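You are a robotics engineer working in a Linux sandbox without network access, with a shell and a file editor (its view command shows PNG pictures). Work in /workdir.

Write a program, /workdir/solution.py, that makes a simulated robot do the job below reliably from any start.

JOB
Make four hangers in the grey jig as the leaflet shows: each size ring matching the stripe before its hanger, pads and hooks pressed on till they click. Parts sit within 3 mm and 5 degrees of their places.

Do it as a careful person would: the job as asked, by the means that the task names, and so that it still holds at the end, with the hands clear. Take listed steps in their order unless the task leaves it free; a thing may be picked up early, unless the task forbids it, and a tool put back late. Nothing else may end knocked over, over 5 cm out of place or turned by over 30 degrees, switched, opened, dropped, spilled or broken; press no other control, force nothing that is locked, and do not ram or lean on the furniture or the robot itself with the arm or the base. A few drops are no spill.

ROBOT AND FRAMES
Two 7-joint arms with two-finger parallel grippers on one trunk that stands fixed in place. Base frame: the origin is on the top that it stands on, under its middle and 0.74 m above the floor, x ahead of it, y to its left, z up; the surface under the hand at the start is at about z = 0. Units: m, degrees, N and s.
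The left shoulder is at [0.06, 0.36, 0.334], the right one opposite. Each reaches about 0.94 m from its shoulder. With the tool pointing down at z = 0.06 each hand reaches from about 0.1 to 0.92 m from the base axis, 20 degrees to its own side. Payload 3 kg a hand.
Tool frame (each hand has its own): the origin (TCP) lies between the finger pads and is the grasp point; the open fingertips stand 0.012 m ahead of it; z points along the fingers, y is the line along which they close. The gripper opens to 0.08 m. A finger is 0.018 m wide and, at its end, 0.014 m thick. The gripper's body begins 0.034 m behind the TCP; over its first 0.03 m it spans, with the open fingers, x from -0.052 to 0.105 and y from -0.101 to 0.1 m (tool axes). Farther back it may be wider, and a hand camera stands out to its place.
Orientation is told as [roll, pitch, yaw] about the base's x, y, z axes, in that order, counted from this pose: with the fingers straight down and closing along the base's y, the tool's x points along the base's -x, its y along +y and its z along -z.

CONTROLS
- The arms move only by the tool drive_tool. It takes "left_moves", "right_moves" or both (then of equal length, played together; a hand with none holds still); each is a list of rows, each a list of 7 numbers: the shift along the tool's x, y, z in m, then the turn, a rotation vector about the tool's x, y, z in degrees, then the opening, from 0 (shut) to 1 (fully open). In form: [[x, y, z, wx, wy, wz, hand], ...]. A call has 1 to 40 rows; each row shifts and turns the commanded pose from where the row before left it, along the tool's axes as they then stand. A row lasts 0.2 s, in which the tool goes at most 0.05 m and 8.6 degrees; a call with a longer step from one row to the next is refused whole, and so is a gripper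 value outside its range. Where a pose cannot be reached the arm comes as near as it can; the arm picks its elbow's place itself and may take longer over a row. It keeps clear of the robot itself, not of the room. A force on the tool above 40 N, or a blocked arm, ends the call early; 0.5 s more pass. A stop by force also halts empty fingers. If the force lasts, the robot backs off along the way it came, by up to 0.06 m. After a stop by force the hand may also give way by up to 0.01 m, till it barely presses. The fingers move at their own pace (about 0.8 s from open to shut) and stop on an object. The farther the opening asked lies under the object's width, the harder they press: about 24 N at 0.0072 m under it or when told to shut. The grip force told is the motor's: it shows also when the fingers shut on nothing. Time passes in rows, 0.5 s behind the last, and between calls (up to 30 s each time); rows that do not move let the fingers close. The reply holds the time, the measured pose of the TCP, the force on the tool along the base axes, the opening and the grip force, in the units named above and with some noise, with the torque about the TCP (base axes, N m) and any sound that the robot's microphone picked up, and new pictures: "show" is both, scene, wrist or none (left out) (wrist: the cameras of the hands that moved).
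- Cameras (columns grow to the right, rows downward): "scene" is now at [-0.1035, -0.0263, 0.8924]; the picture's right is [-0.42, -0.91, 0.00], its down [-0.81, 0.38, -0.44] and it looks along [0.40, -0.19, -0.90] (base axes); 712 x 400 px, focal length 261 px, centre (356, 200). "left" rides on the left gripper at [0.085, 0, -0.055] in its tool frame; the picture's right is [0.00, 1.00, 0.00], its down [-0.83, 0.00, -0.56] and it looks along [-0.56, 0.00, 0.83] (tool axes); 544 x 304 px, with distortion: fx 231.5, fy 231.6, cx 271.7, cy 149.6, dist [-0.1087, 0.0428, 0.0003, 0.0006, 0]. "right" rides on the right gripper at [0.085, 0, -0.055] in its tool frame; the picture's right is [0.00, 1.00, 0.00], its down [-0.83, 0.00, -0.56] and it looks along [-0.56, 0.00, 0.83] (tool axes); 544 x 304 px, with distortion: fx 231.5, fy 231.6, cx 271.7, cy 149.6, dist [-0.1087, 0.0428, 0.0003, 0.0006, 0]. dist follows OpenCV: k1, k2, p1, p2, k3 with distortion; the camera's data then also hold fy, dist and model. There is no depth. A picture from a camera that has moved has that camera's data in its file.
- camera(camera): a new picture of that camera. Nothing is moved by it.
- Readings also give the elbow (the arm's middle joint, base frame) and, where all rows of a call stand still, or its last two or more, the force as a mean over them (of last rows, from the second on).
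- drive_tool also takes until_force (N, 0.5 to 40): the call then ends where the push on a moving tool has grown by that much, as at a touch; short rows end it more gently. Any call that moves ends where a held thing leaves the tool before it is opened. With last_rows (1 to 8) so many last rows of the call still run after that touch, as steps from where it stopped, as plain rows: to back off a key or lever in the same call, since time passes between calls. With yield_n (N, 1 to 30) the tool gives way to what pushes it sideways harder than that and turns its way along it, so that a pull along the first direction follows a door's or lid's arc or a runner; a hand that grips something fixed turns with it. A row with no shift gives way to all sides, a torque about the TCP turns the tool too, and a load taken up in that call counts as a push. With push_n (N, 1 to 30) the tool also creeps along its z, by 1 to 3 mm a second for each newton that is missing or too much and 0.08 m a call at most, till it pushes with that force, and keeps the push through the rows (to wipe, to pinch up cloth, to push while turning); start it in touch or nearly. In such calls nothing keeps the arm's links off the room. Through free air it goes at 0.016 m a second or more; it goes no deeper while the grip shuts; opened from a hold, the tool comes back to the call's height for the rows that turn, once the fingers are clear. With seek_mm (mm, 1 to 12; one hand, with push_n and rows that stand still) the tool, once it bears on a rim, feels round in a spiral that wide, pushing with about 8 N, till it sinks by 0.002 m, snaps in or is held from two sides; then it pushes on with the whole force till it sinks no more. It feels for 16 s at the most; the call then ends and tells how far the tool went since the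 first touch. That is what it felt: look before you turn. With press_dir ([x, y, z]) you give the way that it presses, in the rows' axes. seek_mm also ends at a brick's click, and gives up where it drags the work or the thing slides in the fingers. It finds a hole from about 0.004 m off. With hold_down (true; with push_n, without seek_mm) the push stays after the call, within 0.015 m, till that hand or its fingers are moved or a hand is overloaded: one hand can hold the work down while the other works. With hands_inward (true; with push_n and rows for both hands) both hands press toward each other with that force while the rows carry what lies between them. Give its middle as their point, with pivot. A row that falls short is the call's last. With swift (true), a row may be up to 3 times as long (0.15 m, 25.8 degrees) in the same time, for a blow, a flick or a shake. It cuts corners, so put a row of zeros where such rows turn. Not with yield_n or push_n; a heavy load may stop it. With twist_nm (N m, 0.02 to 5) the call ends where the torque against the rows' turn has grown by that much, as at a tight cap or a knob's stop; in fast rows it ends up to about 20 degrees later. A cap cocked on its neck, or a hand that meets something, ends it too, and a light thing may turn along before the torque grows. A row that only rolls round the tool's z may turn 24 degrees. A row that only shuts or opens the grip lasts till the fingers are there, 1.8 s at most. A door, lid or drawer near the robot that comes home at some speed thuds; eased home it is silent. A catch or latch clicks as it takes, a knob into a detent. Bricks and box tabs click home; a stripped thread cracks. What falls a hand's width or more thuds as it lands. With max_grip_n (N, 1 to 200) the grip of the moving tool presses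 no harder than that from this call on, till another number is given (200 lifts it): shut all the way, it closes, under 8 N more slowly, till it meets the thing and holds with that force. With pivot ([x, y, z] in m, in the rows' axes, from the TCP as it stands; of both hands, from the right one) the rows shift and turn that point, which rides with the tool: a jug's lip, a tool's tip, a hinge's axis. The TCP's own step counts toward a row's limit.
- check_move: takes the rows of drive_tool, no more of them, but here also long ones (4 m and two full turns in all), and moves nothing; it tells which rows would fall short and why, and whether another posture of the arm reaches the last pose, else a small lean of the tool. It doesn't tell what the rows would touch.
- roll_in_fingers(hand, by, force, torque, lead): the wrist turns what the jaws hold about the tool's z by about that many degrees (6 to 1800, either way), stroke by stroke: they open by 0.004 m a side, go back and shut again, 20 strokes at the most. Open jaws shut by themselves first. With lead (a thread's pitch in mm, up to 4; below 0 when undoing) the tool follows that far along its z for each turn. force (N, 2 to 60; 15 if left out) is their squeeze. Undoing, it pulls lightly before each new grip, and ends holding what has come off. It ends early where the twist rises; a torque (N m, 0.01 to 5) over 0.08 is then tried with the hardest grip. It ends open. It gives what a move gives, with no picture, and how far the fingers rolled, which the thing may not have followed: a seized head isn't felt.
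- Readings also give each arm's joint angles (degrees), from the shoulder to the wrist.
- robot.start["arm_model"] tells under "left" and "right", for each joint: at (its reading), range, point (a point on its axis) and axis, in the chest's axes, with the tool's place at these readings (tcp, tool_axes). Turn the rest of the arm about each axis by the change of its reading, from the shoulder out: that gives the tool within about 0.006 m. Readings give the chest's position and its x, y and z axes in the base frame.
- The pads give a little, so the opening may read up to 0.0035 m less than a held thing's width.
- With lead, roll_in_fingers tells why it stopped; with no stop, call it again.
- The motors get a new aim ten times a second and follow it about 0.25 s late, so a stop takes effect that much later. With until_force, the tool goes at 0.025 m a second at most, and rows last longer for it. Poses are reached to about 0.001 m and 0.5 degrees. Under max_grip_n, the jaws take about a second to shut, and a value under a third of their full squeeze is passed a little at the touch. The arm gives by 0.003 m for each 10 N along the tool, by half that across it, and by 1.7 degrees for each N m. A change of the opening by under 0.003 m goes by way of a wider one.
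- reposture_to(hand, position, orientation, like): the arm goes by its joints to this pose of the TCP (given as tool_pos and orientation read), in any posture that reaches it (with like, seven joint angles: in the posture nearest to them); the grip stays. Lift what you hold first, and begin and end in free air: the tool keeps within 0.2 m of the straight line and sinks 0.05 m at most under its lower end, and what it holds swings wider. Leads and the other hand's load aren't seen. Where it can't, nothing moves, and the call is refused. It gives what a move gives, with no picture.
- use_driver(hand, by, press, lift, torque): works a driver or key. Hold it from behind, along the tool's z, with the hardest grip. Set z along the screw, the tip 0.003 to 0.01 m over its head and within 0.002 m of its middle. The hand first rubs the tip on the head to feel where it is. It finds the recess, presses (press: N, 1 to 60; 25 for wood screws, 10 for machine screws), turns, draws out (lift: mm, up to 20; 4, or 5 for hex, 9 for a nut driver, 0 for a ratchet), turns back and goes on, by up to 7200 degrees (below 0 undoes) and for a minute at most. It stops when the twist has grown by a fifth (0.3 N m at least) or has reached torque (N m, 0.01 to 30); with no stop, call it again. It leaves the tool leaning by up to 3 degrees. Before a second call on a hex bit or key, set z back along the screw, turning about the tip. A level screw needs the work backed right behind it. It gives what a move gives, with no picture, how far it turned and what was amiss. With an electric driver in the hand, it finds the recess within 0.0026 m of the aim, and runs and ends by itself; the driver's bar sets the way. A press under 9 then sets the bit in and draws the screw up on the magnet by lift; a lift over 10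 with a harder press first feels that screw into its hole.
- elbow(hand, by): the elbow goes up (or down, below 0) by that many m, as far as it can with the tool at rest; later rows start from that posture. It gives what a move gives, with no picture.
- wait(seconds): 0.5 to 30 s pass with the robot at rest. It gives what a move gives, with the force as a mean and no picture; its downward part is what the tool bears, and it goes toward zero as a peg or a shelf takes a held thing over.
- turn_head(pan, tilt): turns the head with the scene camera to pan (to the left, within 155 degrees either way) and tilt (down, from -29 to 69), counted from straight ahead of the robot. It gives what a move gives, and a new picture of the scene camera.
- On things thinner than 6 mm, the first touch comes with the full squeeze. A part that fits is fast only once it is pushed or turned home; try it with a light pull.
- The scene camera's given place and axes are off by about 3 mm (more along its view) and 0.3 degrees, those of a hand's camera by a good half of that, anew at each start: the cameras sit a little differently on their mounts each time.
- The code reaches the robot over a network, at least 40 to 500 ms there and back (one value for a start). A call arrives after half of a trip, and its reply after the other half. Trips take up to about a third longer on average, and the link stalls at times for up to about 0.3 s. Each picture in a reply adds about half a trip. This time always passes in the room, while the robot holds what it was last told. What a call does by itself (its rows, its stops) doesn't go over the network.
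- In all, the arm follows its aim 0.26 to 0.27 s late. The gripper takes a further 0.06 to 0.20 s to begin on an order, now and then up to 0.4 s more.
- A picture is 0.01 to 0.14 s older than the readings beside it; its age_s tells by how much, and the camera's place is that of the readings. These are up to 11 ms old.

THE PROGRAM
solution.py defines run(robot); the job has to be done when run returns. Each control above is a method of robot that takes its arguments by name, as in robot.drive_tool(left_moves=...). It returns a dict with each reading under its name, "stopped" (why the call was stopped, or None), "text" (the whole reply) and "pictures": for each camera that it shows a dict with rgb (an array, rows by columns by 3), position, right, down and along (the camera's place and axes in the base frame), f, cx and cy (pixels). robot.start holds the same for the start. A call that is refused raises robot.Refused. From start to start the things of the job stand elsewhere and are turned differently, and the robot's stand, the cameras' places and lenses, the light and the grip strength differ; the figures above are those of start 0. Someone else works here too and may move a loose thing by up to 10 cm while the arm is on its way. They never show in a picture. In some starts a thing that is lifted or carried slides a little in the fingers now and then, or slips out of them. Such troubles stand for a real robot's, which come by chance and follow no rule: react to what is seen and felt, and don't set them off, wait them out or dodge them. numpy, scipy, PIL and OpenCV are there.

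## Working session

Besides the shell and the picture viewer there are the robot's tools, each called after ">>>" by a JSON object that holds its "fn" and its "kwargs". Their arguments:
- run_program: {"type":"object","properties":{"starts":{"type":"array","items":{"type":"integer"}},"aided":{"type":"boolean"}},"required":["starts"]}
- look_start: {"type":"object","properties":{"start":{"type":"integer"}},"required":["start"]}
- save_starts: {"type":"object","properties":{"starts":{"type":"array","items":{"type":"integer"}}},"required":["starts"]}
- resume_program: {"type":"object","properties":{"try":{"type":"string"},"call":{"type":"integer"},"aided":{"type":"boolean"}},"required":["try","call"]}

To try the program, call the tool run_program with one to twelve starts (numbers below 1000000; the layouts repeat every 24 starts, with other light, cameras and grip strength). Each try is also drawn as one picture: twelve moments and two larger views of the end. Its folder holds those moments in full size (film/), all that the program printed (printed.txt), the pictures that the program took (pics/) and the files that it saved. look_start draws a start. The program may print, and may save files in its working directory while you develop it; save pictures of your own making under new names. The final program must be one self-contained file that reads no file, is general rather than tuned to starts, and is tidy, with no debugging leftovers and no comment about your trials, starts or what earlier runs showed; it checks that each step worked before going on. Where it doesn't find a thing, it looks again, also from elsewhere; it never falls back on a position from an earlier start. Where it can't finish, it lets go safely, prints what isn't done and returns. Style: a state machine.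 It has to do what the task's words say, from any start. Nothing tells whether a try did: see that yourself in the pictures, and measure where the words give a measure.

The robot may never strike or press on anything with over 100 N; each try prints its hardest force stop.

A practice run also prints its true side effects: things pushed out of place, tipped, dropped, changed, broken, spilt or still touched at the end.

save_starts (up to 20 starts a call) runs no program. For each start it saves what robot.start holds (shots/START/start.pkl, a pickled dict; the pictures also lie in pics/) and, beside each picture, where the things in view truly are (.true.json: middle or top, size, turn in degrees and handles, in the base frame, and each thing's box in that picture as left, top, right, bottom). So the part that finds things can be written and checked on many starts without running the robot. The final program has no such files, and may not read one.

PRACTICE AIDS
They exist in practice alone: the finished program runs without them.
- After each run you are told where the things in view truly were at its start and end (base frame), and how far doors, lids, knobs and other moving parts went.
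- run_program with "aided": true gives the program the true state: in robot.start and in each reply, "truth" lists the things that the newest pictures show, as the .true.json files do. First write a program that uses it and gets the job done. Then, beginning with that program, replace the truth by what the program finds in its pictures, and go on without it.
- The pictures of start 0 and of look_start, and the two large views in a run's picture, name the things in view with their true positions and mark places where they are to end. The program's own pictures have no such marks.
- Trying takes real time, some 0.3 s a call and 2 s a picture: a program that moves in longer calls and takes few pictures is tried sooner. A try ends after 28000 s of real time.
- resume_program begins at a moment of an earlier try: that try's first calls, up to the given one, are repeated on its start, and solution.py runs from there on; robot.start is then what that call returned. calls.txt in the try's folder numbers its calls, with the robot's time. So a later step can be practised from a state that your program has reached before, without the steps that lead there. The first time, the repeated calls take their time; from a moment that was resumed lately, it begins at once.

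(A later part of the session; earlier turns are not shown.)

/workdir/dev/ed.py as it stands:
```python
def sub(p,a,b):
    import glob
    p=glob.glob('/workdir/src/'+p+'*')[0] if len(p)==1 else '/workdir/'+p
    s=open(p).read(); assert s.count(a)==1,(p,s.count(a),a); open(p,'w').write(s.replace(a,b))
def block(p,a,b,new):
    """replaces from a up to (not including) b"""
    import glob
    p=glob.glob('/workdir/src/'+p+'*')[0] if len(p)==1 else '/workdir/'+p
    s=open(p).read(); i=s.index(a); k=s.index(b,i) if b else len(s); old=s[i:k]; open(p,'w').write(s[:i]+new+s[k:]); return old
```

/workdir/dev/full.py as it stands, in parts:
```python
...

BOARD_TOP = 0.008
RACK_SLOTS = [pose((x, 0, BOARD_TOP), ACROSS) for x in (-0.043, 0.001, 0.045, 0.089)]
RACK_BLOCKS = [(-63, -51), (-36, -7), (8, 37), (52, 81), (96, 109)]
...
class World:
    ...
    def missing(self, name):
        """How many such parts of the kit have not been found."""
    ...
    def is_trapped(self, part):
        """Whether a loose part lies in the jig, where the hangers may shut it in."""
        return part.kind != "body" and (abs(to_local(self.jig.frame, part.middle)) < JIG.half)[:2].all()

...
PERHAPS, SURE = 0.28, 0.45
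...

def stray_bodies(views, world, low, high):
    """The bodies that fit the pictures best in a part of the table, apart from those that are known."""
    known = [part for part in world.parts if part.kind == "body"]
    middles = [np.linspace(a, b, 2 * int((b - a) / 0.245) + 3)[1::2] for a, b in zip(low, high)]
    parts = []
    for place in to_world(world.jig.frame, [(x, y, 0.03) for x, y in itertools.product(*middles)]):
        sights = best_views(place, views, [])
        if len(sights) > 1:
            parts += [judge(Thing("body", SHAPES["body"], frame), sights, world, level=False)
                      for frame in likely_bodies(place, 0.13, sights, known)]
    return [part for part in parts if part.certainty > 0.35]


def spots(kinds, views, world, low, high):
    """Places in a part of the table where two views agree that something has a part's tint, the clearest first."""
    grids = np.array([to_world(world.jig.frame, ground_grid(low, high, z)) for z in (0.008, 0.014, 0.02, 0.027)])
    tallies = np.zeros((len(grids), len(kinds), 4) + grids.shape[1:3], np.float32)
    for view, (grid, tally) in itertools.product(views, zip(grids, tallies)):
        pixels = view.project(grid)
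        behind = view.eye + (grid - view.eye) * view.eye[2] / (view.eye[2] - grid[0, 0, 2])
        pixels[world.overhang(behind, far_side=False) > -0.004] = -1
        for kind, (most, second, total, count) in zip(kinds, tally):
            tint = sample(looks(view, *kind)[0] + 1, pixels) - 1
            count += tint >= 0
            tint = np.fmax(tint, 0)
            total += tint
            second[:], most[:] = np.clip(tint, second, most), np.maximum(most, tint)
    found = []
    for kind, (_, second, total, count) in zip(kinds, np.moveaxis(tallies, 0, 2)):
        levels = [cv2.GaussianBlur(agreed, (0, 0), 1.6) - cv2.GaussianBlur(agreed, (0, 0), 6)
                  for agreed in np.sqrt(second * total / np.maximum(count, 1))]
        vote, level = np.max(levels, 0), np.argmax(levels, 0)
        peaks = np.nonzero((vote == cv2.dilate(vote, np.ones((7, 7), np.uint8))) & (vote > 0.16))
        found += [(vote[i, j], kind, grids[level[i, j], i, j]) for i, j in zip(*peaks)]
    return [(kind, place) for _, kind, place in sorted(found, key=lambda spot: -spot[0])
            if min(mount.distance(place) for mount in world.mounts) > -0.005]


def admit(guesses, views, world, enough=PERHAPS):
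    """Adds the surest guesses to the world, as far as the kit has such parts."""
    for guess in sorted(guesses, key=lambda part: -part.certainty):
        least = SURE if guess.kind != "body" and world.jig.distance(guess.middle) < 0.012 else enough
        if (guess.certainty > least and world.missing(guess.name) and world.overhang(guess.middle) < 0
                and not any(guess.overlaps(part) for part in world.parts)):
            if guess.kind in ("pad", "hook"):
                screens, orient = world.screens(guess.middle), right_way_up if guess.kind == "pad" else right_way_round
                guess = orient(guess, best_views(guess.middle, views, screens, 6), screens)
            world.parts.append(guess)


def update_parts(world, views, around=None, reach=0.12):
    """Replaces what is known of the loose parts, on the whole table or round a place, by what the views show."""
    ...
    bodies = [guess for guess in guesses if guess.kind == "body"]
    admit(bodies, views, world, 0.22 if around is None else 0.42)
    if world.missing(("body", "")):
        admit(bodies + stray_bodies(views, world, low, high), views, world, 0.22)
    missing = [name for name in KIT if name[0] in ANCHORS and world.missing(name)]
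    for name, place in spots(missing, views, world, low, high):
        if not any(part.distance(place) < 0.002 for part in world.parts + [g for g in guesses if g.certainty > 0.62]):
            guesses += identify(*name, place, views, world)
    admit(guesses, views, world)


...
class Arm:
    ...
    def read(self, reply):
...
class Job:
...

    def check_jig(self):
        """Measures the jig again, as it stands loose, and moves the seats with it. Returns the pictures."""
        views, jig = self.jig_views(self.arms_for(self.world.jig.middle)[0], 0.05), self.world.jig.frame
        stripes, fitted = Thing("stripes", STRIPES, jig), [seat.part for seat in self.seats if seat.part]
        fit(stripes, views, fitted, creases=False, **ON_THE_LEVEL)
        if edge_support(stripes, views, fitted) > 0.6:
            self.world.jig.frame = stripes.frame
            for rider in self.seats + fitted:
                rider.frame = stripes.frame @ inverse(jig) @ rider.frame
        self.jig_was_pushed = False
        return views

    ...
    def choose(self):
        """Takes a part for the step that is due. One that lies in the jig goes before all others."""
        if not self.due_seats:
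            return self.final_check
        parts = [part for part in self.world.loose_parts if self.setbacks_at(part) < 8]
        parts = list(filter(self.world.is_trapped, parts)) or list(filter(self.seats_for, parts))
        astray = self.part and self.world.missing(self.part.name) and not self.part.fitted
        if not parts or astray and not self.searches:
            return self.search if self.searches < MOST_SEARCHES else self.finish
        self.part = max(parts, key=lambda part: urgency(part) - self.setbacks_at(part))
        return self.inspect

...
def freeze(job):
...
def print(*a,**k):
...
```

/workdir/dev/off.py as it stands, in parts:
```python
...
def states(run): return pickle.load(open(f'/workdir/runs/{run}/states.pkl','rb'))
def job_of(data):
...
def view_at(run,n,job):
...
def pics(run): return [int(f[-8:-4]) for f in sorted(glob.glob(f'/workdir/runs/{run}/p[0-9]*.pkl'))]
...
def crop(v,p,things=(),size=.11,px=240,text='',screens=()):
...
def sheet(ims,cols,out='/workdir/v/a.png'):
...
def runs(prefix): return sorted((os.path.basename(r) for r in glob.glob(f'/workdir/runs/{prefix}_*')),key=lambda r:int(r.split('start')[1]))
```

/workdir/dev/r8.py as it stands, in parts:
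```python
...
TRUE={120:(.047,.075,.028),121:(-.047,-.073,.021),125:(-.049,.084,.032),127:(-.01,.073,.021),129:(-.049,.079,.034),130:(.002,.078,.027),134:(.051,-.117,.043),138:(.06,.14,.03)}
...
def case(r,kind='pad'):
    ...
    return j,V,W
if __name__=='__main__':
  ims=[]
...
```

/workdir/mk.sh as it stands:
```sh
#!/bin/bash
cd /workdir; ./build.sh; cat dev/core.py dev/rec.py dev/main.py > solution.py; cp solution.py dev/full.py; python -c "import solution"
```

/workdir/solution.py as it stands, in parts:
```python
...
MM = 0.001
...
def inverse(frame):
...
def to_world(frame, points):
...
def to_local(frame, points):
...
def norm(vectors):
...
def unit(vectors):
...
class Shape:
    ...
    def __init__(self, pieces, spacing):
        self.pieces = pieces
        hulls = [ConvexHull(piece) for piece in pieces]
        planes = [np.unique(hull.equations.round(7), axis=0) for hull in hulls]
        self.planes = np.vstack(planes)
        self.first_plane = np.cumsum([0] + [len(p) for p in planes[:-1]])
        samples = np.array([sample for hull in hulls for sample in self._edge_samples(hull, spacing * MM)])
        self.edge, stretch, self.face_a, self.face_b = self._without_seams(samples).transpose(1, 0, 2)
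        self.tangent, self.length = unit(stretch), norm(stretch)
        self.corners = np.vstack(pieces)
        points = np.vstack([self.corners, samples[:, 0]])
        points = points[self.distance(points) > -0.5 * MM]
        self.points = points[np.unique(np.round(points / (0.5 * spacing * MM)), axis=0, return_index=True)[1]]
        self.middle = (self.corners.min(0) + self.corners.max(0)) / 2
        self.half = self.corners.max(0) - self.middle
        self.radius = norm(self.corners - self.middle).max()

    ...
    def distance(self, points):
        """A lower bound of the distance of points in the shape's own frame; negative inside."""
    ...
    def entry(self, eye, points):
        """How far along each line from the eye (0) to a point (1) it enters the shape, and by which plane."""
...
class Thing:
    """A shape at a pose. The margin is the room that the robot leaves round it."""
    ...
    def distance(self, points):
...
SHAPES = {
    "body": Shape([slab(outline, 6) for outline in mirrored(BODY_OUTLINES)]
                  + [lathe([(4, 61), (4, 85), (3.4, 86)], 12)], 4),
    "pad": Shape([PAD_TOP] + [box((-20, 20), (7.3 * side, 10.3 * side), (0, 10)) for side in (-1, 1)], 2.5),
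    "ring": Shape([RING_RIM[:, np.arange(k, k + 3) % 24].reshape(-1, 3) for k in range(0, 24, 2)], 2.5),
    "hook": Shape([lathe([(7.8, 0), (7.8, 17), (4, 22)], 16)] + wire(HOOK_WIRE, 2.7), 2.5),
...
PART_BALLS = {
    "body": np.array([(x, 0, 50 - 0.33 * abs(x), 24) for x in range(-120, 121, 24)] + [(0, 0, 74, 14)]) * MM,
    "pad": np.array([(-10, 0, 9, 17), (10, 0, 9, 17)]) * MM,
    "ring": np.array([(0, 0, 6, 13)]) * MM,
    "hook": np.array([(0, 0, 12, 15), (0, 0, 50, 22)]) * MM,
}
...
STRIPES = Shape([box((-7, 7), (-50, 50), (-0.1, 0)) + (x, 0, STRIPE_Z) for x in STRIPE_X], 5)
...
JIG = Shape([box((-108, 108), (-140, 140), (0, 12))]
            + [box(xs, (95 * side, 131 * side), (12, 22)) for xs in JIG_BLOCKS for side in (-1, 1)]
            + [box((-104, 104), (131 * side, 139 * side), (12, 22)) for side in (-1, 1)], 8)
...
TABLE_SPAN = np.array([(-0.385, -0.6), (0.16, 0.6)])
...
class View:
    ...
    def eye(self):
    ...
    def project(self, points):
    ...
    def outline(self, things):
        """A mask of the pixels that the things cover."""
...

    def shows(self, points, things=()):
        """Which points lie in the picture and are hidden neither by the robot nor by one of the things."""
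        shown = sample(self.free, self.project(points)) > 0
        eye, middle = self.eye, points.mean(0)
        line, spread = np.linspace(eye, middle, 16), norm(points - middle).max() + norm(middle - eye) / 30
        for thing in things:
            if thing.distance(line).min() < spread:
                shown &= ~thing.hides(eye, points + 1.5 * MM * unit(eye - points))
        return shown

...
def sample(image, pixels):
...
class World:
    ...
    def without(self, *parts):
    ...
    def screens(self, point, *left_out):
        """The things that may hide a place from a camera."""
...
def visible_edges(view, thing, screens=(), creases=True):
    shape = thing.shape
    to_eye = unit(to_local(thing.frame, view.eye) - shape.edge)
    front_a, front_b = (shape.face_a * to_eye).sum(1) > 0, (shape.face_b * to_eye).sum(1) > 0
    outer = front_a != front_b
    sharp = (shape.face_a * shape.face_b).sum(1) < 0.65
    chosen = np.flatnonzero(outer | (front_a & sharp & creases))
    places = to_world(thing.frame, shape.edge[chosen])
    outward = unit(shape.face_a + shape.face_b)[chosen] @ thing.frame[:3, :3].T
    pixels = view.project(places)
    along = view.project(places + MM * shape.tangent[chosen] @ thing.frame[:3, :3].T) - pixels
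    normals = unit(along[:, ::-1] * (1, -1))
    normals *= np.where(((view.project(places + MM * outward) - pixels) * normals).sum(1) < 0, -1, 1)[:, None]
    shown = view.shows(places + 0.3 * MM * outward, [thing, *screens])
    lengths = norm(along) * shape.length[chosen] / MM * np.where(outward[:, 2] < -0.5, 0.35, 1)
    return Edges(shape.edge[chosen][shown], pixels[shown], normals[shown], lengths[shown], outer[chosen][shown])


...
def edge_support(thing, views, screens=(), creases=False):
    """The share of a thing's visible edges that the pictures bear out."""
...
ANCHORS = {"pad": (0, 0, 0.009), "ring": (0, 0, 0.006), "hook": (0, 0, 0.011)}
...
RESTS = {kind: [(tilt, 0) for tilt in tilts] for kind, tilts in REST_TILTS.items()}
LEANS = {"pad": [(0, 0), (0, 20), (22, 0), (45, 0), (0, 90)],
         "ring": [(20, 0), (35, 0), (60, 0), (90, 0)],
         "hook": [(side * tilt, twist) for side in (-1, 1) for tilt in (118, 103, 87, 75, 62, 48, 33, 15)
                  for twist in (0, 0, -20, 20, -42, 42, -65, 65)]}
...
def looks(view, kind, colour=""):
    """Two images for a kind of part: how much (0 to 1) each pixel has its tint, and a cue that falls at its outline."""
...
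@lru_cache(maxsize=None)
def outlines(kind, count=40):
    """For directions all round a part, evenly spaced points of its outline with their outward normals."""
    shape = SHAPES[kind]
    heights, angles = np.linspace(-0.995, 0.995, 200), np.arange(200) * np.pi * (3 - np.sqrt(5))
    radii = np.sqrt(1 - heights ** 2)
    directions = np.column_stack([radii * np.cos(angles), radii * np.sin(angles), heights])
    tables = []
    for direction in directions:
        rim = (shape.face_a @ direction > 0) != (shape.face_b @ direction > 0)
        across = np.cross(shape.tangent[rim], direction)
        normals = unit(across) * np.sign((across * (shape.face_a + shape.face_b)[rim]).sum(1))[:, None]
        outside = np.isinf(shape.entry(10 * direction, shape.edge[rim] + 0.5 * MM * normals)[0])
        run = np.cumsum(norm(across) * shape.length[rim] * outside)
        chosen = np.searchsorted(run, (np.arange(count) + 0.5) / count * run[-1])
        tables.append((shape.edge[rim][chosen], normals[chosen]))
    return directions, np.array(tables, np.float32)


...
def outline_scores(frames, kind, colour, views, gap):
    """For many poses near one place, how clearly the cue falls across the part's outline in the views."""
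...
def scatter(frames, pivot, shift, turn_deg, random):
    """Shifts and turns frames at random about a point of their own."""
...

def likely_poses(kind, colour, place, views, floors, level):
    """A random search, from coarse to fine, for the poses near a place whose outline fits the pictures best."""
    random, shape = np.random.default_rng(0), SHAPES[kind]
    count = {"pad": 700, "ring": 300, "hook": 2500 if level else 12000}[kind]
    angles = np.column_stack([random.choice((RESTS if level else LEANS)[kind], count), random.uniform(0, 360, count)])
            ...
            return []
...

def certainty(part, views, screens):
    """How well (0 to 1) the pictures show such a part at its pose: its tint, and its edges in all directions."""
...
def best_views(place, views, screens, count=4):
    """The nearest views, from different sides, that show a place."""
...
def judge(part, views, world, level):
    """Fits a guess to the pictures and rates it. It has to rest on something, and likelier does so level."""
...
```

```bash
cd /workdir && rm -rf src_043pre && cp -r src src_043pre && cd dev && python - <<'EOF'
from ed import *
sub('b','''        self.tangent, self.length = unit(stretch), norm(stretch)
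''','''        self.tangent, self.length = unit(stretch), norm(stretch)
        self.is_sharp = (self.face_a * self.face_b).sum(1) < 0.65
''')
sub('g','''    sharp = (shape.face_a * shape.face_b).sum(1) < 0.65
    chosen = np.flatnonzero(outer | (front_a & sharp & creases))''','''    chosen = np.flatnonzero(outer | (front_a & shape.is_sharp & creases))''')
sub('e','''    def shows(self, points, things=()):''','''    def blind_to(self, things, backdrops):
        """A copy that leaves out the pixels of the things, and those along the edges of the backdrops."""
        known = self.outline(things)
        for thing in backdrops:
            shape = thing.shape
            ends = shape.edge + np.multiply.outer((-0.5, 0.5), shape.tangent * shape.length[:, None])
            cv2.polylines(known, np.int32(16 * self.project(to_world(thing.frame, np.stack(ends, 1)))), False, 1, shift=4)
        view = copy.copy(self)
        view.free = self.free * (1 - cv2.dilate(known, np.ones((5, 5), np.uint8)))
        return view

    def shows(self, points, things=()):''')
sub('i','''def outlines(kind, count=40):
    """For directions all round a part, evenly spaced points of its outline with their outward normals."""''','''def outlines(kind, count=40, creases=False):
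    """For directions all round a part, evenly spaced points of its outline (and creases) with their outward normals."""''')
sub('i','''        rim = (shape.face_a @ direction > 0) != (shape.face_b @ direction > 0)
''','''        front_a, front_b = shape.face_a @ direction > 0, shape.face_b @ direction > 0
        rim = (front_a != front_b) | (front_a & shape.is_sharp & creases)
''')
sub('i','''        outside = np.isinf(shape.entry(10 * direction, shape.edge[rim] + 0.5 * MM * normals)[0])
        run = np.cumsum(norm(across) * shape.length[rim] * outside)
''','''        free_run = shape.entry(10 * direction, shape.edge[rim] + 0.5 * MM * normals + 1.5 * MM * direction)[0]
        run = np.cumsum(norm(across) * shape.length[rim] * (free_run >= (1 if creases else np.inf)))
''')
block('i','def likely_poses(','def certainty(','''def frames_at(shape, angles, anchor, places, bottoms):
    """Frames of a shape with the given turns about x, y and z, a point of its own over places, its bottom at heights."""
    frames = np.tile(np.eye(4), (len(angles), 1, 1))
    frames[:, :3, :3] = Rotation.from_euler("xyz", angles, degrees=True).as_matrix()
    frames[:, :3, 3] = places - frames[:, :3, :3] @ anchor
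    frames[:, 2, 3] = bottoms - (frames[:, 2, :3] @ shape.corners.T).min(1)
    return frames


def fittest(parents, brood, rate, *others):
    """Of each parent and its share of the brood, the frame that is rated best, and its score."""
    size = len(brood) // len(parents)
    brood[::size] = parents
    scores = rate(brood, *others).reshape(-1, size)
    return brood[size * np.arange(len(parents)) + scores.argmax(1)], scores.max(1)


def likely_poses(kind, colour, place, views, floors, level):
    """A random search, from coarse to fine, for the poses near a place whose outline fits the pictures best."""
    random, shape = np.random.default_rng(0), SHAPES[kind]
    count = {"pad": 700, "ring": 300, "hook": 2500 if level else 12000}[kind]
    angles = np.column_stack([random.choice((RESTS if level else LEANS)[kind], count), random.uniform(0, 360, count)])
    frames = frames_at(shape, angles, ANCHORS[kind], place, random.choice(floors, count))
    shifts, turns = (X + Y, Z) if level else (X + Y + Z,) * 2
    frames = scatter(frames, shape.middle, 0.004 * shifts * (1, 1, 0.4), 0, random)
    scores = outline_scores(frames, kind, colour, views, 0.0028)
    for keep, size in ((24, 2.5), (16, 2), (14, 1.5), (12, 1.1), (10, 0.8), (8, 0.5)):
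        parents = frames[np.argsort(-scores)[:keep]]
        brood = scatter(np.repeat(parents, 25, 0), shape.middle, 0.7 * size * MM * shifts,
                        np.degrees(size * MM / min(shape.radius, 0.05)) * turns, random)
        frames, scores = fittest(parents, brood, outline_scores, kind, colour, views, size * MM)
        if scores.max() < 0.22:
            return []
    return list(frames[np.argsort(-scores)[:2 if level else 6]])


@lru_cache(maxsize=6)
def edge_nearness(view, reach, sharpness):
    """How near (within a reach in px) each pixel is to an edge, more than is usual round it; for 8 directions.

    A sharpness above 1 leaves out the soft edges of shadows.
    """
    logs = np.log(cv2.GaussianBlur(np.float32(view.rgb), (0, 0), 1) + 30)
    dx, dy = cv2.Sobel(logs, -1, 1, 0), cv2.Sobel(logs, -1, 0, 1)
    blurred = np.hypot(*(cv2.GaussianBlur(slope, (0, 0), 2.5) for slope in (dx, dy)))
    counts = view.free * (np.hypot(dx, dy).sum(2) >= sharpness * blurred.sum(2))
    plain = cv2.Canny(np.int16(1000 * dx), np.int16(1000 * dy), 100, 250, L2gradient=True) * counts == 0
    doubled = np.arctan2(2 * (dx * dy).sum(2), (dx * dx - dy * dy).sum(2))
    distances = (cv2.distanceTransform(np.uint8(plain | (np.cos(doubled - k * np.pi / 4) < 0.85)), cv2.DIST_L2, 3)
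                 for k in range(8))
    maps = (np.exp(-(distance / reach) ** 2) for distance in distances)
    return np.vstack([np.int16(1000 * (near - 0.7 * cv2.blur(near, (61, 61))) * view.free) for near in maps])


@in_batches
def edge_scores(frames, kind, views, reach, count):
    """For many poses of a part, how well its edges run along the pictures'. A body is pale within its outline."""
    is_small = kind != "body"
    directions, tables = outlines(kind, count, is_small)
    scores = 0
    for view in views:
        seen, height = (inverse(view.frame) @ frames).astype(np.float32), len(view.rgb)
        table = tables[(np.einsum("ni,nij->nj", seen[:, :3, 3], seen[:, :3, :3]) @ np.float32(directions.T)).argmin(1)]
        points = np.concatenate([table[:, 0], table[:, 0] - 0.006 * table[:, 1]], axis=1)
        pixels = view.pixels(*np.moveaxis(seen[:, :3, :3] @ points.transpose(0, 2, 1) + seen[:, :3, 3:], 1, 0))
        rim, inner = np.split(pixels, 2, axis=1)
        direction = np.round(np.arctan2(*(rim - inner).T[::-1]).T * 8 / np.pi) % 8
        rim[..., 1] = np.clip(rim[..., 1], 0, height - 1) + direction * height
        pale = 1 if is_small else np.nan_to_num(sample(looks(view, "body")[0], inner))
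        scores += (sample(edge_nearness(view, reach, 1.4 * is_small), rim) * (0.2 + 0.8 * pale)).mean(1)
    return scores / len(views) / 1000


def likely_bodies(place, reach, views, known):
    """A random search, from coarse to fine, for the poses of a body that may have fallen anywhere round a place."""
    random, shape = np.random.default_rng(0), SHAPES["body"]
    frames = []
    for _ in range(20):
        angles = random.uniform((-125, 0, 0), (125, 0, 180), (10000, 3)) + random.normal(size=(10000, 3)) * 5 * Y
        batch = frames_at(shape, angles, shape.middle, place + random.uniform(-reach, reach, (10000, 3)),
                          random.uniform(0, 0.02, 10000))
        frames.extend(batch[np.argsort(-edge_scores(batch, "body", views, 9, 24))[:100]])
    frames = np.array(frames)
    scores = edge_scores(frames, "body", views, 9, 48)
    for keep, size in ((1200, 8), (600, 6), (300, 5), (150, 4), (80, 3), (60, 3), (40, 2), (30, 2)):
        marks = (frames[:, :3, :3] @ (PART_BALLS["body"][:, :3] - 0.005 * Z).T + frames[:, :3, 3:]).transpose(0, 2, 1)
        order = np.argsort(0.3 * sum((body.distance(marks) < 0.002).mean(1) for body in known) - scores)
        cells = np.hstack([marks[:, -1], marks[:, 0] + marks[:, -2], abs(marks[:, 0] - marks[:, -2])])[order] // 0.02
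        parents = frames[order[np.sort(np.unique(cells, axis=0, return_index=True)[1])][:keep]]
        changes = scatter(np.tile(np.eye(4), (30 * len(parents), 1, 1)), 0.03 * Z, size * MM / 2,
                          size * np.array([0.86, 0.34, 0.34]), random)
        frames, scores = fittest(parents, np.repeat(parents, 30, 0) @ changes, edge_scores, "body", views, size, 48)
    return list(frames[np.argsort(-scores)[:10]])


def likely_in_jig(kind, jig, low, high, views):
    """A random search, from coarse to fine, for the poses of a small part that has fallen into a part of the jig."""
    random, shape = np.random.default_rng(0), SHAPES[kind]
    frames = []
    for _ in range(3 + int(500 * np.prod(high - low))):
        angles = random.uniform(0, 360, (10000, 3)) * (X + Z) + random.normal(size=(10000, 3)) * 35 * Y
        places = to_world(jig, random.uniform(np.r_[low, 0], np.r_[high, 0], (10000, 3)))
        batch = frames_at(shape, angles, shape.middle, places, random.uniform(0, 0.024, 10000))
        frames.extend(batch[np.argsort(-edge_scores(batch, kind, views, 5, 24))[:100]])
    frames = np.array(frames)
    scores = edge_scores(frames, kind, views, 5, 48)
    for keep, size in ((800, 4), (400, 3), (200, 2.5), (100, 2), (50, 1.5), (30, 1.2)):
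        parents = frames[np.argsort(-scores)[:keep]]
        brood = scatter(np.repeat(parents, 30, 0), shape.middle, size * MM / 2,
                        np.degrees(0.7 * size * MM / shape.radius), random)
        frames, scores = fittest(parents, brood, edge_scores, kind, views, size, 48)
    return list(frames[np.argsort(-scores)[:10]])


''')
EOF
cd .. && ./mk.sh; cat src_041/[a-z]_*.py > solution.py
cat > dev/s1.py <<'EOF'
from r8 import *
def find(kind,V,w,low,high,N=4):
    jig=w.jig; low=np.maximum(low,-JIG.half[:2]-.01); high=np.minimum(high,JIG.half[:2]+.01)
    S=best_views(to_world(jig.frame,np.r_[(low+high)/2,.03]),V,[],N)
    U=[v.blind_to(w.parts,[jig,Thing('stripes',STRIPES,jig.frame)]) for v in S]
    G=[judge(Thing(kind,SHAPES[kind],f),U,w,False) for f in likely_in_jig(kind,jig.frame,low,high,U)]
    return G,U
if __name__=='__main__':
  ims=[]
  for r in runs('042'):
    j,V,W=case(r); c=to_world(j.world.jig.frame,TRUE[int(r[9:])])
    for tag,(jj,VV) in (('close',(j,V)),)+((('wide',W),) if W else ()):
        w=jj.world.without(*[p for p in jj.world.loose_parts if jj.world.jig.distance(p.middle)<.04]); t=time.time(); m=to_local(w.jig.frame,j.part.middle)[:2]
        G,U=find('pad',VV,w,*((m-.12,m+.12) if tag=='close' else TABLE_SPAN),6)
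        g=max(G,key=lambda g:g.certainty); scr=w.screens(g.middle)
        print(r,tag,len(U),f'err {norm(g.middle-c)*1e3:.1f} sup {edge_support(g,U,scr,True):.2f} cert {g.certainty:.2f} tilt {g.tilt:.0f} {time.time()-t:.0f}s',flush=True)
        ims+=[crop(v,g.middle,[g],size=.09,px=160,text=r[9:]+tag,screens=scr) for v in (best_views(g.middle,U,scr)*4)[:4]]
  sheet(ims,8)
EOF
cd dev; export OMP_NUM_THREADS=1 OPENBLAS_NUM_THREADS=1; python s1.py
```

```text
042_start120 close 4 err 0.5 sup 0.67 cert 0.42 tilt 92 3s
042_start120 wide 6 err 0.7 sup 0.75 cert 0.38 tilt 89 7s
042_start121 close 4 err 0.9 sup 0.71 cert 0.44 tilt 180 3s
042_start121 wide 6 err 1.2 sup 0.73 cert 0.45 tilt 180 7s
042_start125 close 4 err 0.2 sup 0.60 cert 0.39 tilt 90 3s
042_start125 wide 6 err 67.2 sup 0.46 cert 0.05 tilt 134 7s
042_start127 close 4 err 6.6 sup 0.50 cert 0.27 tilt 113 4s
042_start127 wide 6 err 4.4 sup 0.47 cert 0.21 tilt 109 7s
042_start129 close 4 err 1.0 sup 0.53 cert 0.37 tilt 112 3s
042_start129 wide 6 err 98.4 sup 0.53 cert 0.03 tilt 131 7s
042_start130 close 4 err 0.7 sup 0.63 cert 0.39 tilt 20 4s
042_start130 wide 6 err 0.9 sup 0.62 cert 0.38 tilt 18 7s
042_start134 close 4 err 42.5 sup 0.19 cert 0.08 tilt 130 3s
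042_start134 wide 6 err 266.2 sup 0.39 cert 0.04 tilt 134 7s
042_start138 close 4 err 12.8 sup 0.56 cert 0.37 tilt 58 3s
042_start138 wide 6 err 36.7 sup 0.14 cert 0.17 tilt 135 7s
```

View /workdir/v/a.png

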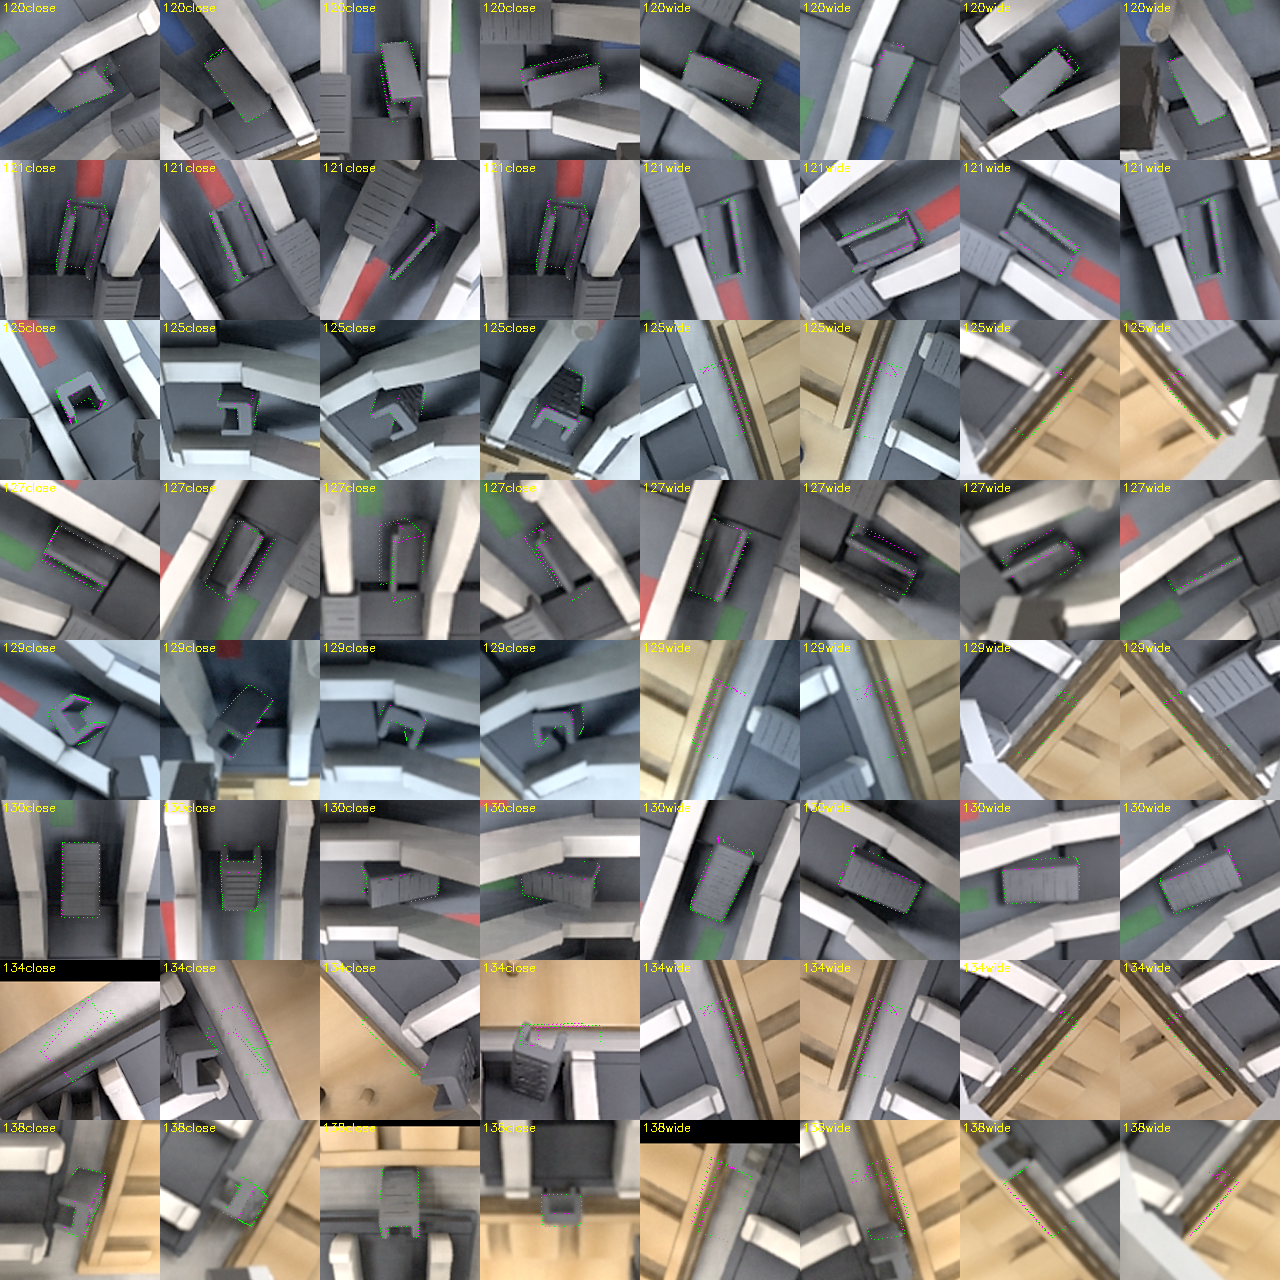

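```bash
cd /workdir/dev && python - <<'EOF'
from ed import *
block('i','def likely_in_jig(','def certainty(','''def likely_in_jig(kind, place, reach, views):
    """A random search, from coarse to fine, for the poses of a small part that has fallen round a place in the jig."""
    random, shape = np.random.default_rng(0), SHAPES[kind]
    angles = random.uniform(0, 360, (30000, 3)) * (X + Z) + random.normal(size=(30000, 3)) * 45 * Y
    frames = frames_at(shape, angles, shape.middle, place + random.uniform(-reach, reach, (30000, 3)),
                       random.uniform(0.004, 0.025, 30000))
    scores = edge_scores(frames, kind, views, 5, 24)
    for keep, size in ((200, 4), (100, 3), (50, 2.5), (25, 2), (12, 1.5), (6, 1.2)):
        parents = frames[np.argsort(-scores)[:keep]]
        brood = scatter(np.repeat(parents, 30, 0), shape.middle, size * MM / 2,
                        np.degrees(0.7 * size * MM / shape.radius), random)
        frames, scores = fittest(parents, brood, edge_scores, kind, views, size, 48)
    return list(frames[np.argsort(-scores)[:3]])


''')
sub('i','@lru_cache(maxsize=6)\ndef edge_nearness','@lru_cache(maxsize=42)\ndef edge_nearness')
EOF
cd .. && ./mk.sh; cat src_041/[a-z]_*.py > solution.py
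cat > dev/s1.py <<'EOF'
from r8 import *
def find(kind,V,w,low,high,N=4):
    jig=w.jig; low=np.maximum(low,-JIG.half[:2]); high=np.minimum(high,JIG.half[:2])
    S=best_views(to_world(jig.frame,np.r_[(low+high)/2,.03]),V,[],N)
    U=[v.blind_to(w.parts,[jig,Thing('stripes',STRIPES,jig.frame)]+w.boards) for v in S]
    middles = [np.linspace(a, b, 2 * int((b - a) / 0.075) + 3)[1::2] for a, b in zip(low, high)]; G=[]
    for place in to_world(jig.frame, [(x, y, 0.03) for x, y in itertools.product(*middles)]):
        G+=[judge(Thing(kind,SHAPES[kind],f),U,w,False) for f in likely_in_jig(kind,place,.04,U)]
    return G,U
if __name__=='__main__':
  ims=[]
  for r in runs('042'):
    j,V,W=case(r); c=to_world(j.world.jig.frame,TRUE[int(r[9:])])
    for tag,(jj,VV) in (('close',(j,V)),)+((('wide',W),) if W else ()):
        w=jj.world.without(*[p for p in jj.world.loose_parts if jj.world.jig.distance(p.middle)<.04]); t=time.time(); m=to_local(w.jig.frame,j.part.middle)[:2]
        G,U=find('pad',VV,w,*((m-.12,m+.12) if tag=='close' else TABLE_SPAN),6)
        g=max(G,key=lambda g:g.certainty); scr=w.screens(g.middle); f=max([q.certainty for q in G if norm(q.middle-c)>.03],default=0)
        print(r,tag,len(U),f'err {norm(g.middle-c)*1e3:.1f} sup {edge_support(g,U,scr,True):.2f} cert {g.certainty:.2f} tilt {g.tilt:.0f} false {f:.2f} {time.time()-t:.0f}s',flush=True)
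        ims+=[crop(v,g.middle,[g],size=.09,px=160,text=r[9:]+tag,screens=scr) for v in (best_views(g.middle,U,scr)*4)[:4]]
  sheet(ims,8)
EOF
cd dev; export OMP_NUM_THREADS=1 OPENBLAS_NUM_THREADS=1; python s1.py
```

```text
042_start120 close 4 err 0.5 sup 0.67 cert 0.42 tilt 92 false 0.11 5s
042_start120 wide 6 err 0.7 sup 0.74 cert 0.38 tilt 88 false 0.22 8s
042_start121 close 4 err 6.5 sup 0.45 cert 0.25 tilt 116 false 0.16 5s
042_start121 wide 6 err 1.2 sup 0.73 cert 0.45 tilt 180 false 0.10 9s
042_start125 close 4 err 0.2 sup 0.59 cert 0.39 tilt 90 false 0.14 5s
042_start125 wide 6 err 0.4 sup 0.64 cert 0.45 tilt 91 false 0.10 8s
042_start127 close 4 err 6.9 sup 0.50 cert 0.29 tilt 116 false 0.08 5s
042_start127 wide 6 err 5.0 sup 0.42 cert 0.22 tilt 109 false 0.12 9s
042_start129 close 4 err 0.9 sup 0.53 cert 0.37 tilt 112 false 0.14 5s
042_start129 wide 6 err 0.7 sup 0.59 cert 0.43 tilt 111 false 0.12 10s
042_start130 close 4 err 0.7 sup 0.62 cert 0.39 tilt 21 false 0.18 5s
042_start130 wide 6 err 0.9 sup 0.62 cert 0.37 tilt 18 false 0.18 9s
042_start134 close 4 err 0.7 sup 0.60 cert 0.39 tilt 90 false 0.10 5s
042_start134 wide 6 err 28.0 sup 0.24 cert 0.13 tilt 122 false 0.12 9s
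042_start138 close 4 err 59.0 sup 0.32 cert 0.14 tilt 107 false 0.14 5s
042_start138 wide 6 err 69.1 sup 0.14 cert 0.10 tilt 57 false 0.10 9s
```

```bash
cd /workdir/dev && python - <<'EOF'
from ed import *
block('i','def likely_in_jig(','def certainty(','''def likely_in_jig(kind, place, reach, views, level):
    """A random search, from coarse to fine, for the poses of a small part that has fallen round a place in the jig."""
    random, shape = np.random.default_rng(0), SHAPES[kind]
    count, shifts, turns = (6000, X + Y, Z) if level else (30000, X + Y + Z, X + Y + Z)
    tilts = random.choice(RESTS[kind], count) if level else random.normal(size=(count, 2)) * (180, 45)
    frames = frames_at(shape, np.column_stack([tilts, random.uniform(0, 360, count)]), shape.middle,
                       place + random.uniform(-reach, reach, (count, 3)),
                       0.012 if level else random.uniform(0.004, 0.025, count))
    scores = edge_scores(frames, kind, views, 5, 24)
    for stage, size in enumerate((4, 3, 2.5, 2, 1.5, 1.2)):
        parents = frames[np.argsort(-scores)[:2 + count // 150 // 2 ** stage]]
        brood = scatter(np.repeat(parents, 30, 0), shape.middle, size * MM / 2 * shifts,
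                        np.degrees(0.7 * size * MM / shape.radius) * turns, random)
        frames, scores = fittest(parents, brood, edge_scores, kind, views, size, 48)
    return list(frames[np.argsort(-scores)[:2]])


''')
sub('dev/s1.py',"G+=[judge(Thing(kind,SHAPES[kind],f),U,w,False) for f in likely_in_jig(kind,place,.04,U)]","G+=[judge(Thing(kind,SHAPES[kind],f),U,w,level) for level in (True,False) for f in likely_in_jig(kind,place,.04,U,level)]")
EOF
cd .. && ./mk.sh; cat src_041/[a-z]_*.py > solution.py
cd dev; export OMP_NUM_THREADS=1 OPENBLAS_NUM_THREADS=1; python s1.py
```

```text
042_start120 close 4 err 0.5 sup 0.67 cert 0.42 tilt 92 false 0.23 6s
042_start120 wide 6 err 0.6 sup 0.75 cert 0.38 tilt 89 false 0.24 10s
042_start121 close 4 err 0.9 sup 0.71 cert 0.44 tilt 180 false 0.15 6s
042_start121 wide 6 err 1.2 sup 0.73 cert 0.45 tilt 180 false 0.11 10s
042_start125 close 4 err 0.7 sup 0.60 cert 0.40 tilt 92 false 0.22 6s
042_start125 wide 6 err 0.5 sup 0.64 cert 0.45 tilt 91 false 0.16 11s
042_start127 close 4 err 4.0 sup 0.50 cert 0.38 tilt 180 false 0.18 6s
042_start127 wide 6 err 3.3 sup 0.47 cert 0.36 tilt 180 false 0.16 11s
042_start129 close 4 err 1.0 sup 0.54 cert 0.37 tilt 112 false 0.10 6s
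042_start129 wide 6 err 0.7 sup 0.59 cert 0.43 tilt 111 false 0.17 10s
042_start130 close 4 err 0.7 sup 0.63 cert 0.39 tilt 20 false 0.17 6s
042_start130 wide 6 err 0.9 sup 0.61 cert 0.37 tilt 18 false 0.17 10s
042_start134 close 4 err 0.7 sup 0.60 cert 0.38 tilt 90 false 0.14 6s
042_start134 wide 6 err 2.1 sup 0.52 cert 0.38 tilt 92 false 0.16 10s
042_start138 close 4 err 11.1 sup 0.43 cert 0.21 tilt 90 false 0.16 6s
042_start138 wide 6 err 252.7 sup 0.57 cert 0.21 tilt 90 false 0.21 11s
```

View /workdir/v/a.png

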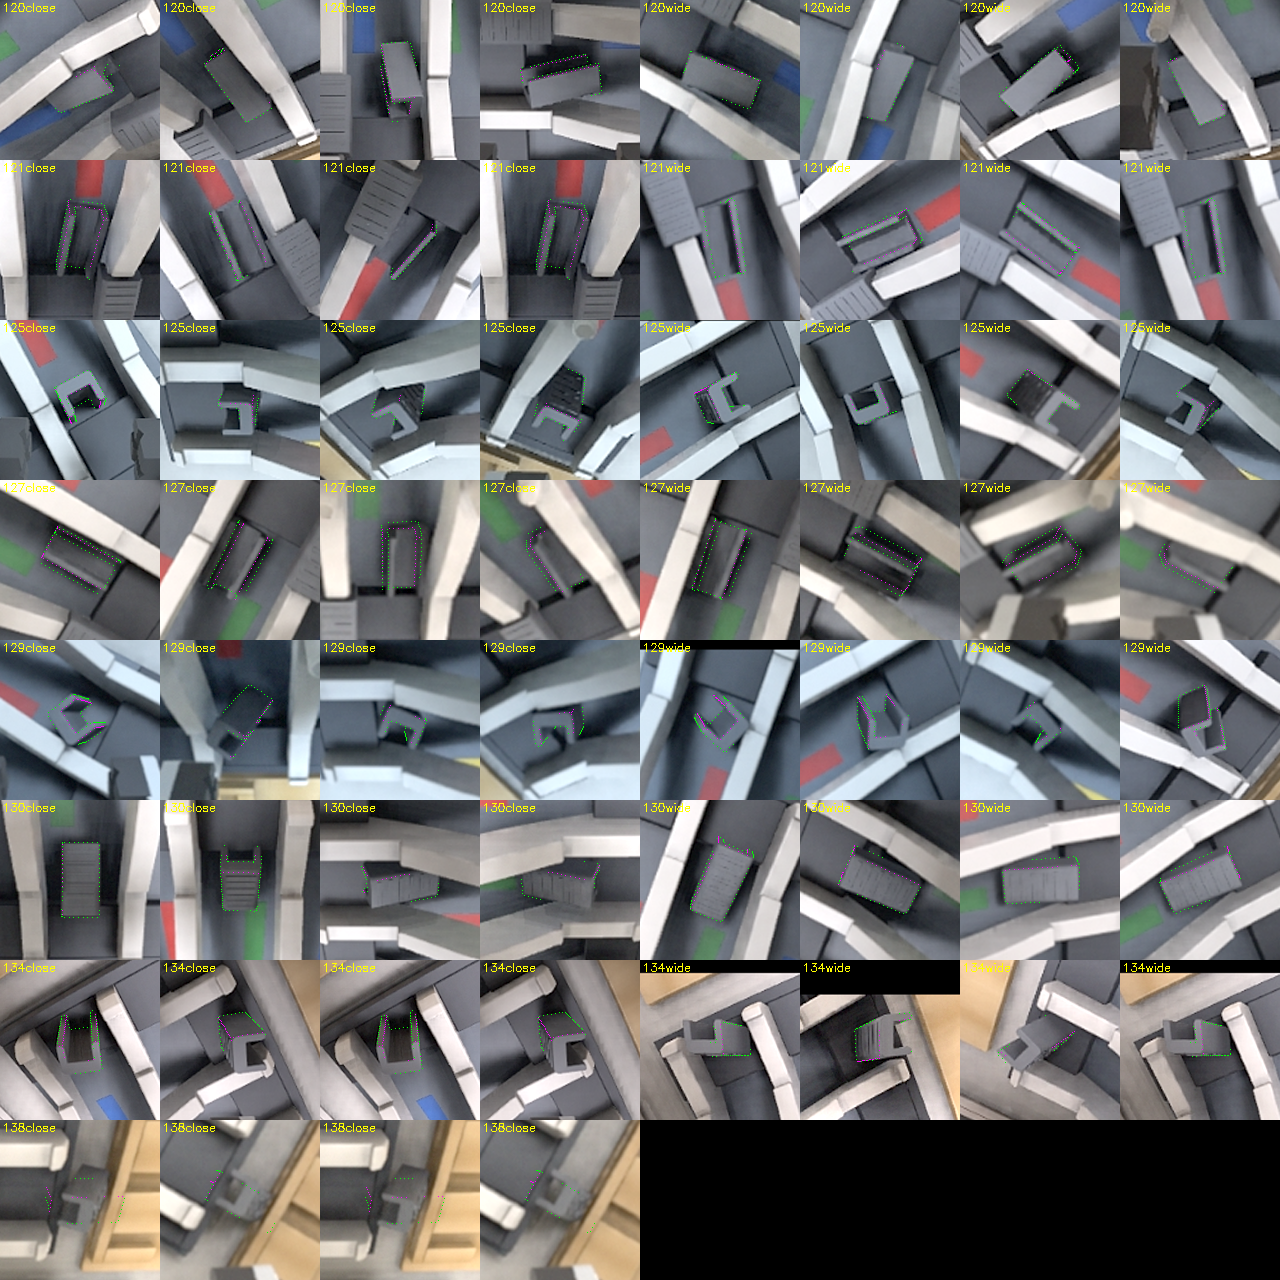

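```bash
cd /workdir/dev && python - <<'EOF'
from ed import *
block('i','def stray_bodies(','def spots(','''def tiles(world, low, high, size):
    """The middles of the tiles, of at most a size, that cover a part of the table."""
    counts = np.maximum(0, np.ceil((high - low) / size)).astype(int)
    middles = [np.linspace(a, b, 2 * count + 1)[1::2] for a, b, count in zip(low, high, counts)]
    return [to_world(world.jig.frame, (x, y, 0.03)) for x, y in itertools.product(*middles)]


def stray_bodies(views, world, low, high):
    """The bodies that fit the pictures best in a part of the table, apart from those that are known."""
    known = [part for part in world.parts if part.kind == "body"]
    parts = []
    for place in tiles(world, low, high, 0.245):
        sights = best_views(place, views, [])
        if len(sights) > 1:
            parts += [judge(Thing("body", SHAPES["body"], frame), sights, world, level=False)
                      for frame in likely_bodies(place, 0.13, sights, known)]
    return [part for part in parts if part.certainty > 0.35]


def strays_in_jig(kind, views, world, low, high):
    """The grey parts of a kind in the grey jig. They show only by the edges that no known thing accounts for."""
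    low, high = np.maximum(low, -JIG_ZONE), np.minimum(high, JIG_ZONE)
    backdrops = [world.jig, replace(world.jig, shape=STRIPES)] + world.boards
    middle = to_world(world.jig.frame, np.r_[(low + high) / 2, 0.03])
    sights = [view.blind_to(world.parts, backdrops) for view in best_views(middle, views, [], 6)]
    parts = [judge(Thing(kind, SHAPES[kind], frame), sights, world, level)
             for place in tiles(world, low, high, 0.077) for level in (True, False) if len(sights) > 1
             for frame in likely_in_jig(kind, place, 0.04, sights, level)]
    return [part for part in parts if part.certainty > 0.3]


''')
sub('i','''        least = SURE if guess.kind != "body" and world.jig.distance(guess.middle) < 0.012 else enough
        if (guess.certainty > least and''','''        if (guess.certainty > enough and''')
sub('i','''    admit(guesses, views, world)
''','''    admit([guess for guess in guesses if guess.certainty > SURE or not world.is_trapped(guess)], views, world)
    for kind in ("pad", "hook"):
        if world.missing((kind, "")):
            admit(strays_in_jig(kind, views, world, low, high), views, world)
''')
sub('i','random.uniform(0.004, 0.025, count)','random.uniform(0, 0.025, count)')
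sub('f','''(abs(to_local(self.jig.frame, part.middle)) < JIG.half)[:2].all()''','''(abs(to_local(self.jig.frame, part.middle)[:2]) < JIG_ZONE).all()''')
sub('c','''
BOARD_TOP =''','''JIG_ZONE = JIG.half[:2] + 0.012

BOARD_TOP =''')
EOF
cd .. && ./mk.sh; cat src_041/[a-z]_*.py > solution.py
cat > dev/s2.py <<'EOF'
from r8 import *
ims=[]
for r in runs('042'):
    j,V,W=case(r); c=to_world(j.world.jig.frame,TRUE[int(r[9:])])
    for tag,VV in (('2',V[:2]),('3a',V[:3]),('3b',V[-3:]),('wide',W[1])):
        jj=job_of(freeze(j)); w=jj.world; t=time.time()
        for v in VV: v.lens=jj.robot.arms[v.side].lens
        update_parts(w,VV,None if tag=='wide' else jj.part.middle)
        T=[p for p in w.loose_parts if w.is_trapped(p)]
        print(r,tag,[f'{g.kind} err {norm(g.middle-c)*1e3:.1f} cert {g.certainty:.2f} tilt {g.tilt:.0f}' for g in T],f'{time.time()-t:.0f}s',flush=True)
EOF
cat > dev/s3.py <<'EOF'
# phantoms: pretend that one more pad / hook exists
from off import *
import full
src=open('full.py').read(); i=src.index('def strays_in_jig'); exec(src[i:src.index('def spots(')].replace('> 0.3]','> 0.0]'))
for r in runs('042')[:5]+runs('038')[:5]:
    S=states(r); P=pics(r); out=[]
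    I=[i for i,s in enumerate(S[:-1]) if s[1] in('survey','final_check','check_jig')][:3]
    for i in I:
        k=i+1
        while k<len(S)-1 and S[k][0]==S[i][0]: k+=1
        j=job_of(S[k][2]); V=[view_at(r,p,j) for p in P if S[i][0]<p<=S[k][0]]
        if r.startswith('042') and S[i][1]!='survey': continue
        out.append(S[i][1][:6]+str(len(V))+' '+' '.join(f"{kind[0]}{max([g.certainty for g in strays_in_jig(kind,V,j.world,*TABLE_SPAN)],default=0):.2f}" for kind in('pad','hook')))
    print(r,out,flush=True)
EOF
cd dev; export OMP_NUM_THREADS=1 OPENBLAS_NUM_THREADS=1; python s2.py > o0.txt 2>&1 & timeout 560 python s3.py; wait; cat o0.txt
```

```text
042_start120 ['survey18 p0.14 h0.07']
042_start121 ['survey18 p0.15 h0.14']
042_start125 ['survey18 p0.15 h0.10']
042_start127 ['survey18 p0.13 h0.05']
042_start129 ['survey18 p0.16 h0.11']
038_start102 ['survey18 p0.19 h0.07', 'final_3 p0.15 h0.12', 'check_3 p0.15 h0.12']
038_start104 ['survey18 p0.26 h0.08', 'final_3 p0.17 h0.15', 'check_3 p0.17 h0.15']
038_start105 ['survey18 p0.14 h0.10', 'final_3 p0.17 h0.17', 'check_3 p0.17 h0.17']
038_start109 ['survey18 p0.17 h0.08', 'check_3 p0.19 h0.16', 'check_3 p0.30 h0.14']
038_start110 ['survey18 p0.22 h0.08', 'check_5 p0.18 h0.16', 'check_3 p0.16 h0.19']
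042_start120 2 ['pad err 6.7 cert 0.30 tilt 90'] 5s
042_start120 3a ['pad err 0.8 cert 0.33 tilt 88'] 6s
042_start120 3b ['pad err 0.7 cert 0.41 tilt 92'] 6s
042_start120 wide [] 36s
042_start121 2 ['pad err 1.0 cert 0.46 tilt 180'] 4s
042_start121 3a ['pad err 0.9 cert 0.47 tilt 180'] 6s
042_start121 3b ['pad err 0.8 cert 0.38 tilt 180'] 7s
042_start121 wide ['pad err 1.2 cert 0.45 tilt 180'] 48s
042_start125 2 ['pad err 0.6 cert 0.36 tilt 89'] 5s
042_start125 3a ['pad err 3.5 cert 0.34 tilt 92'] 6s
042_start125 3b ['pad err 1.2 cert 0.44 tilt 90'] 8s
042_start125 wide ['pad err 0.5 cert 0.45 tilt 91'] 52s
042_start127 2 ['pad err 6.6 cert 0.35 tilt 162'] 4s
042_start127 3a ['pad err 4.0 cert 0.38 tilt 180'] 7s
042_start127 3b [] 8s
042_start127 wide ['pad err 1.1 cert 0.40 tilt 0'] 47s
042_start129 2 ['pad err 1.8 cert 0.32 tilt 112'] 4s
042_start129 3a ['pad err 1.0 cert 0.36 tilt 112'] 6s
042_start129 3b ['pad err 0.9 cert 0.37 tilt 110'] 6s
042_start129 wide ['pad err 0.7 cert 0.43 tilt 111'] 44s
042_start130 2 ['pad err 0.7 cert 0.37 tilt 19'] 5s
042_start130 3a [] 7s
042_start130 3b ['pad err 0.7 cert 0.39 tilt 21'] 7s
042_start130 wide ['pad err 0.9 cert 0.37 tilt 18'] 48s
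042_start134 2 [] 4s
042_start134 3a ['pad err 0.8 cert 0.37 tilt 90'] 6s
042_start134 3b [] 6s
042_start134 wide ['pad err 2.2 cert 0.39 tilt 92'] 45s
042_start138 2 ['pad err 12.8 cert 0.42 tilt 58'] 3s
042_start138 3a ['pad err 10.9 cert 0.38 tilt 65'] 6s
042_start138 3b [] 6s
042_start138 wide [] 48s
```

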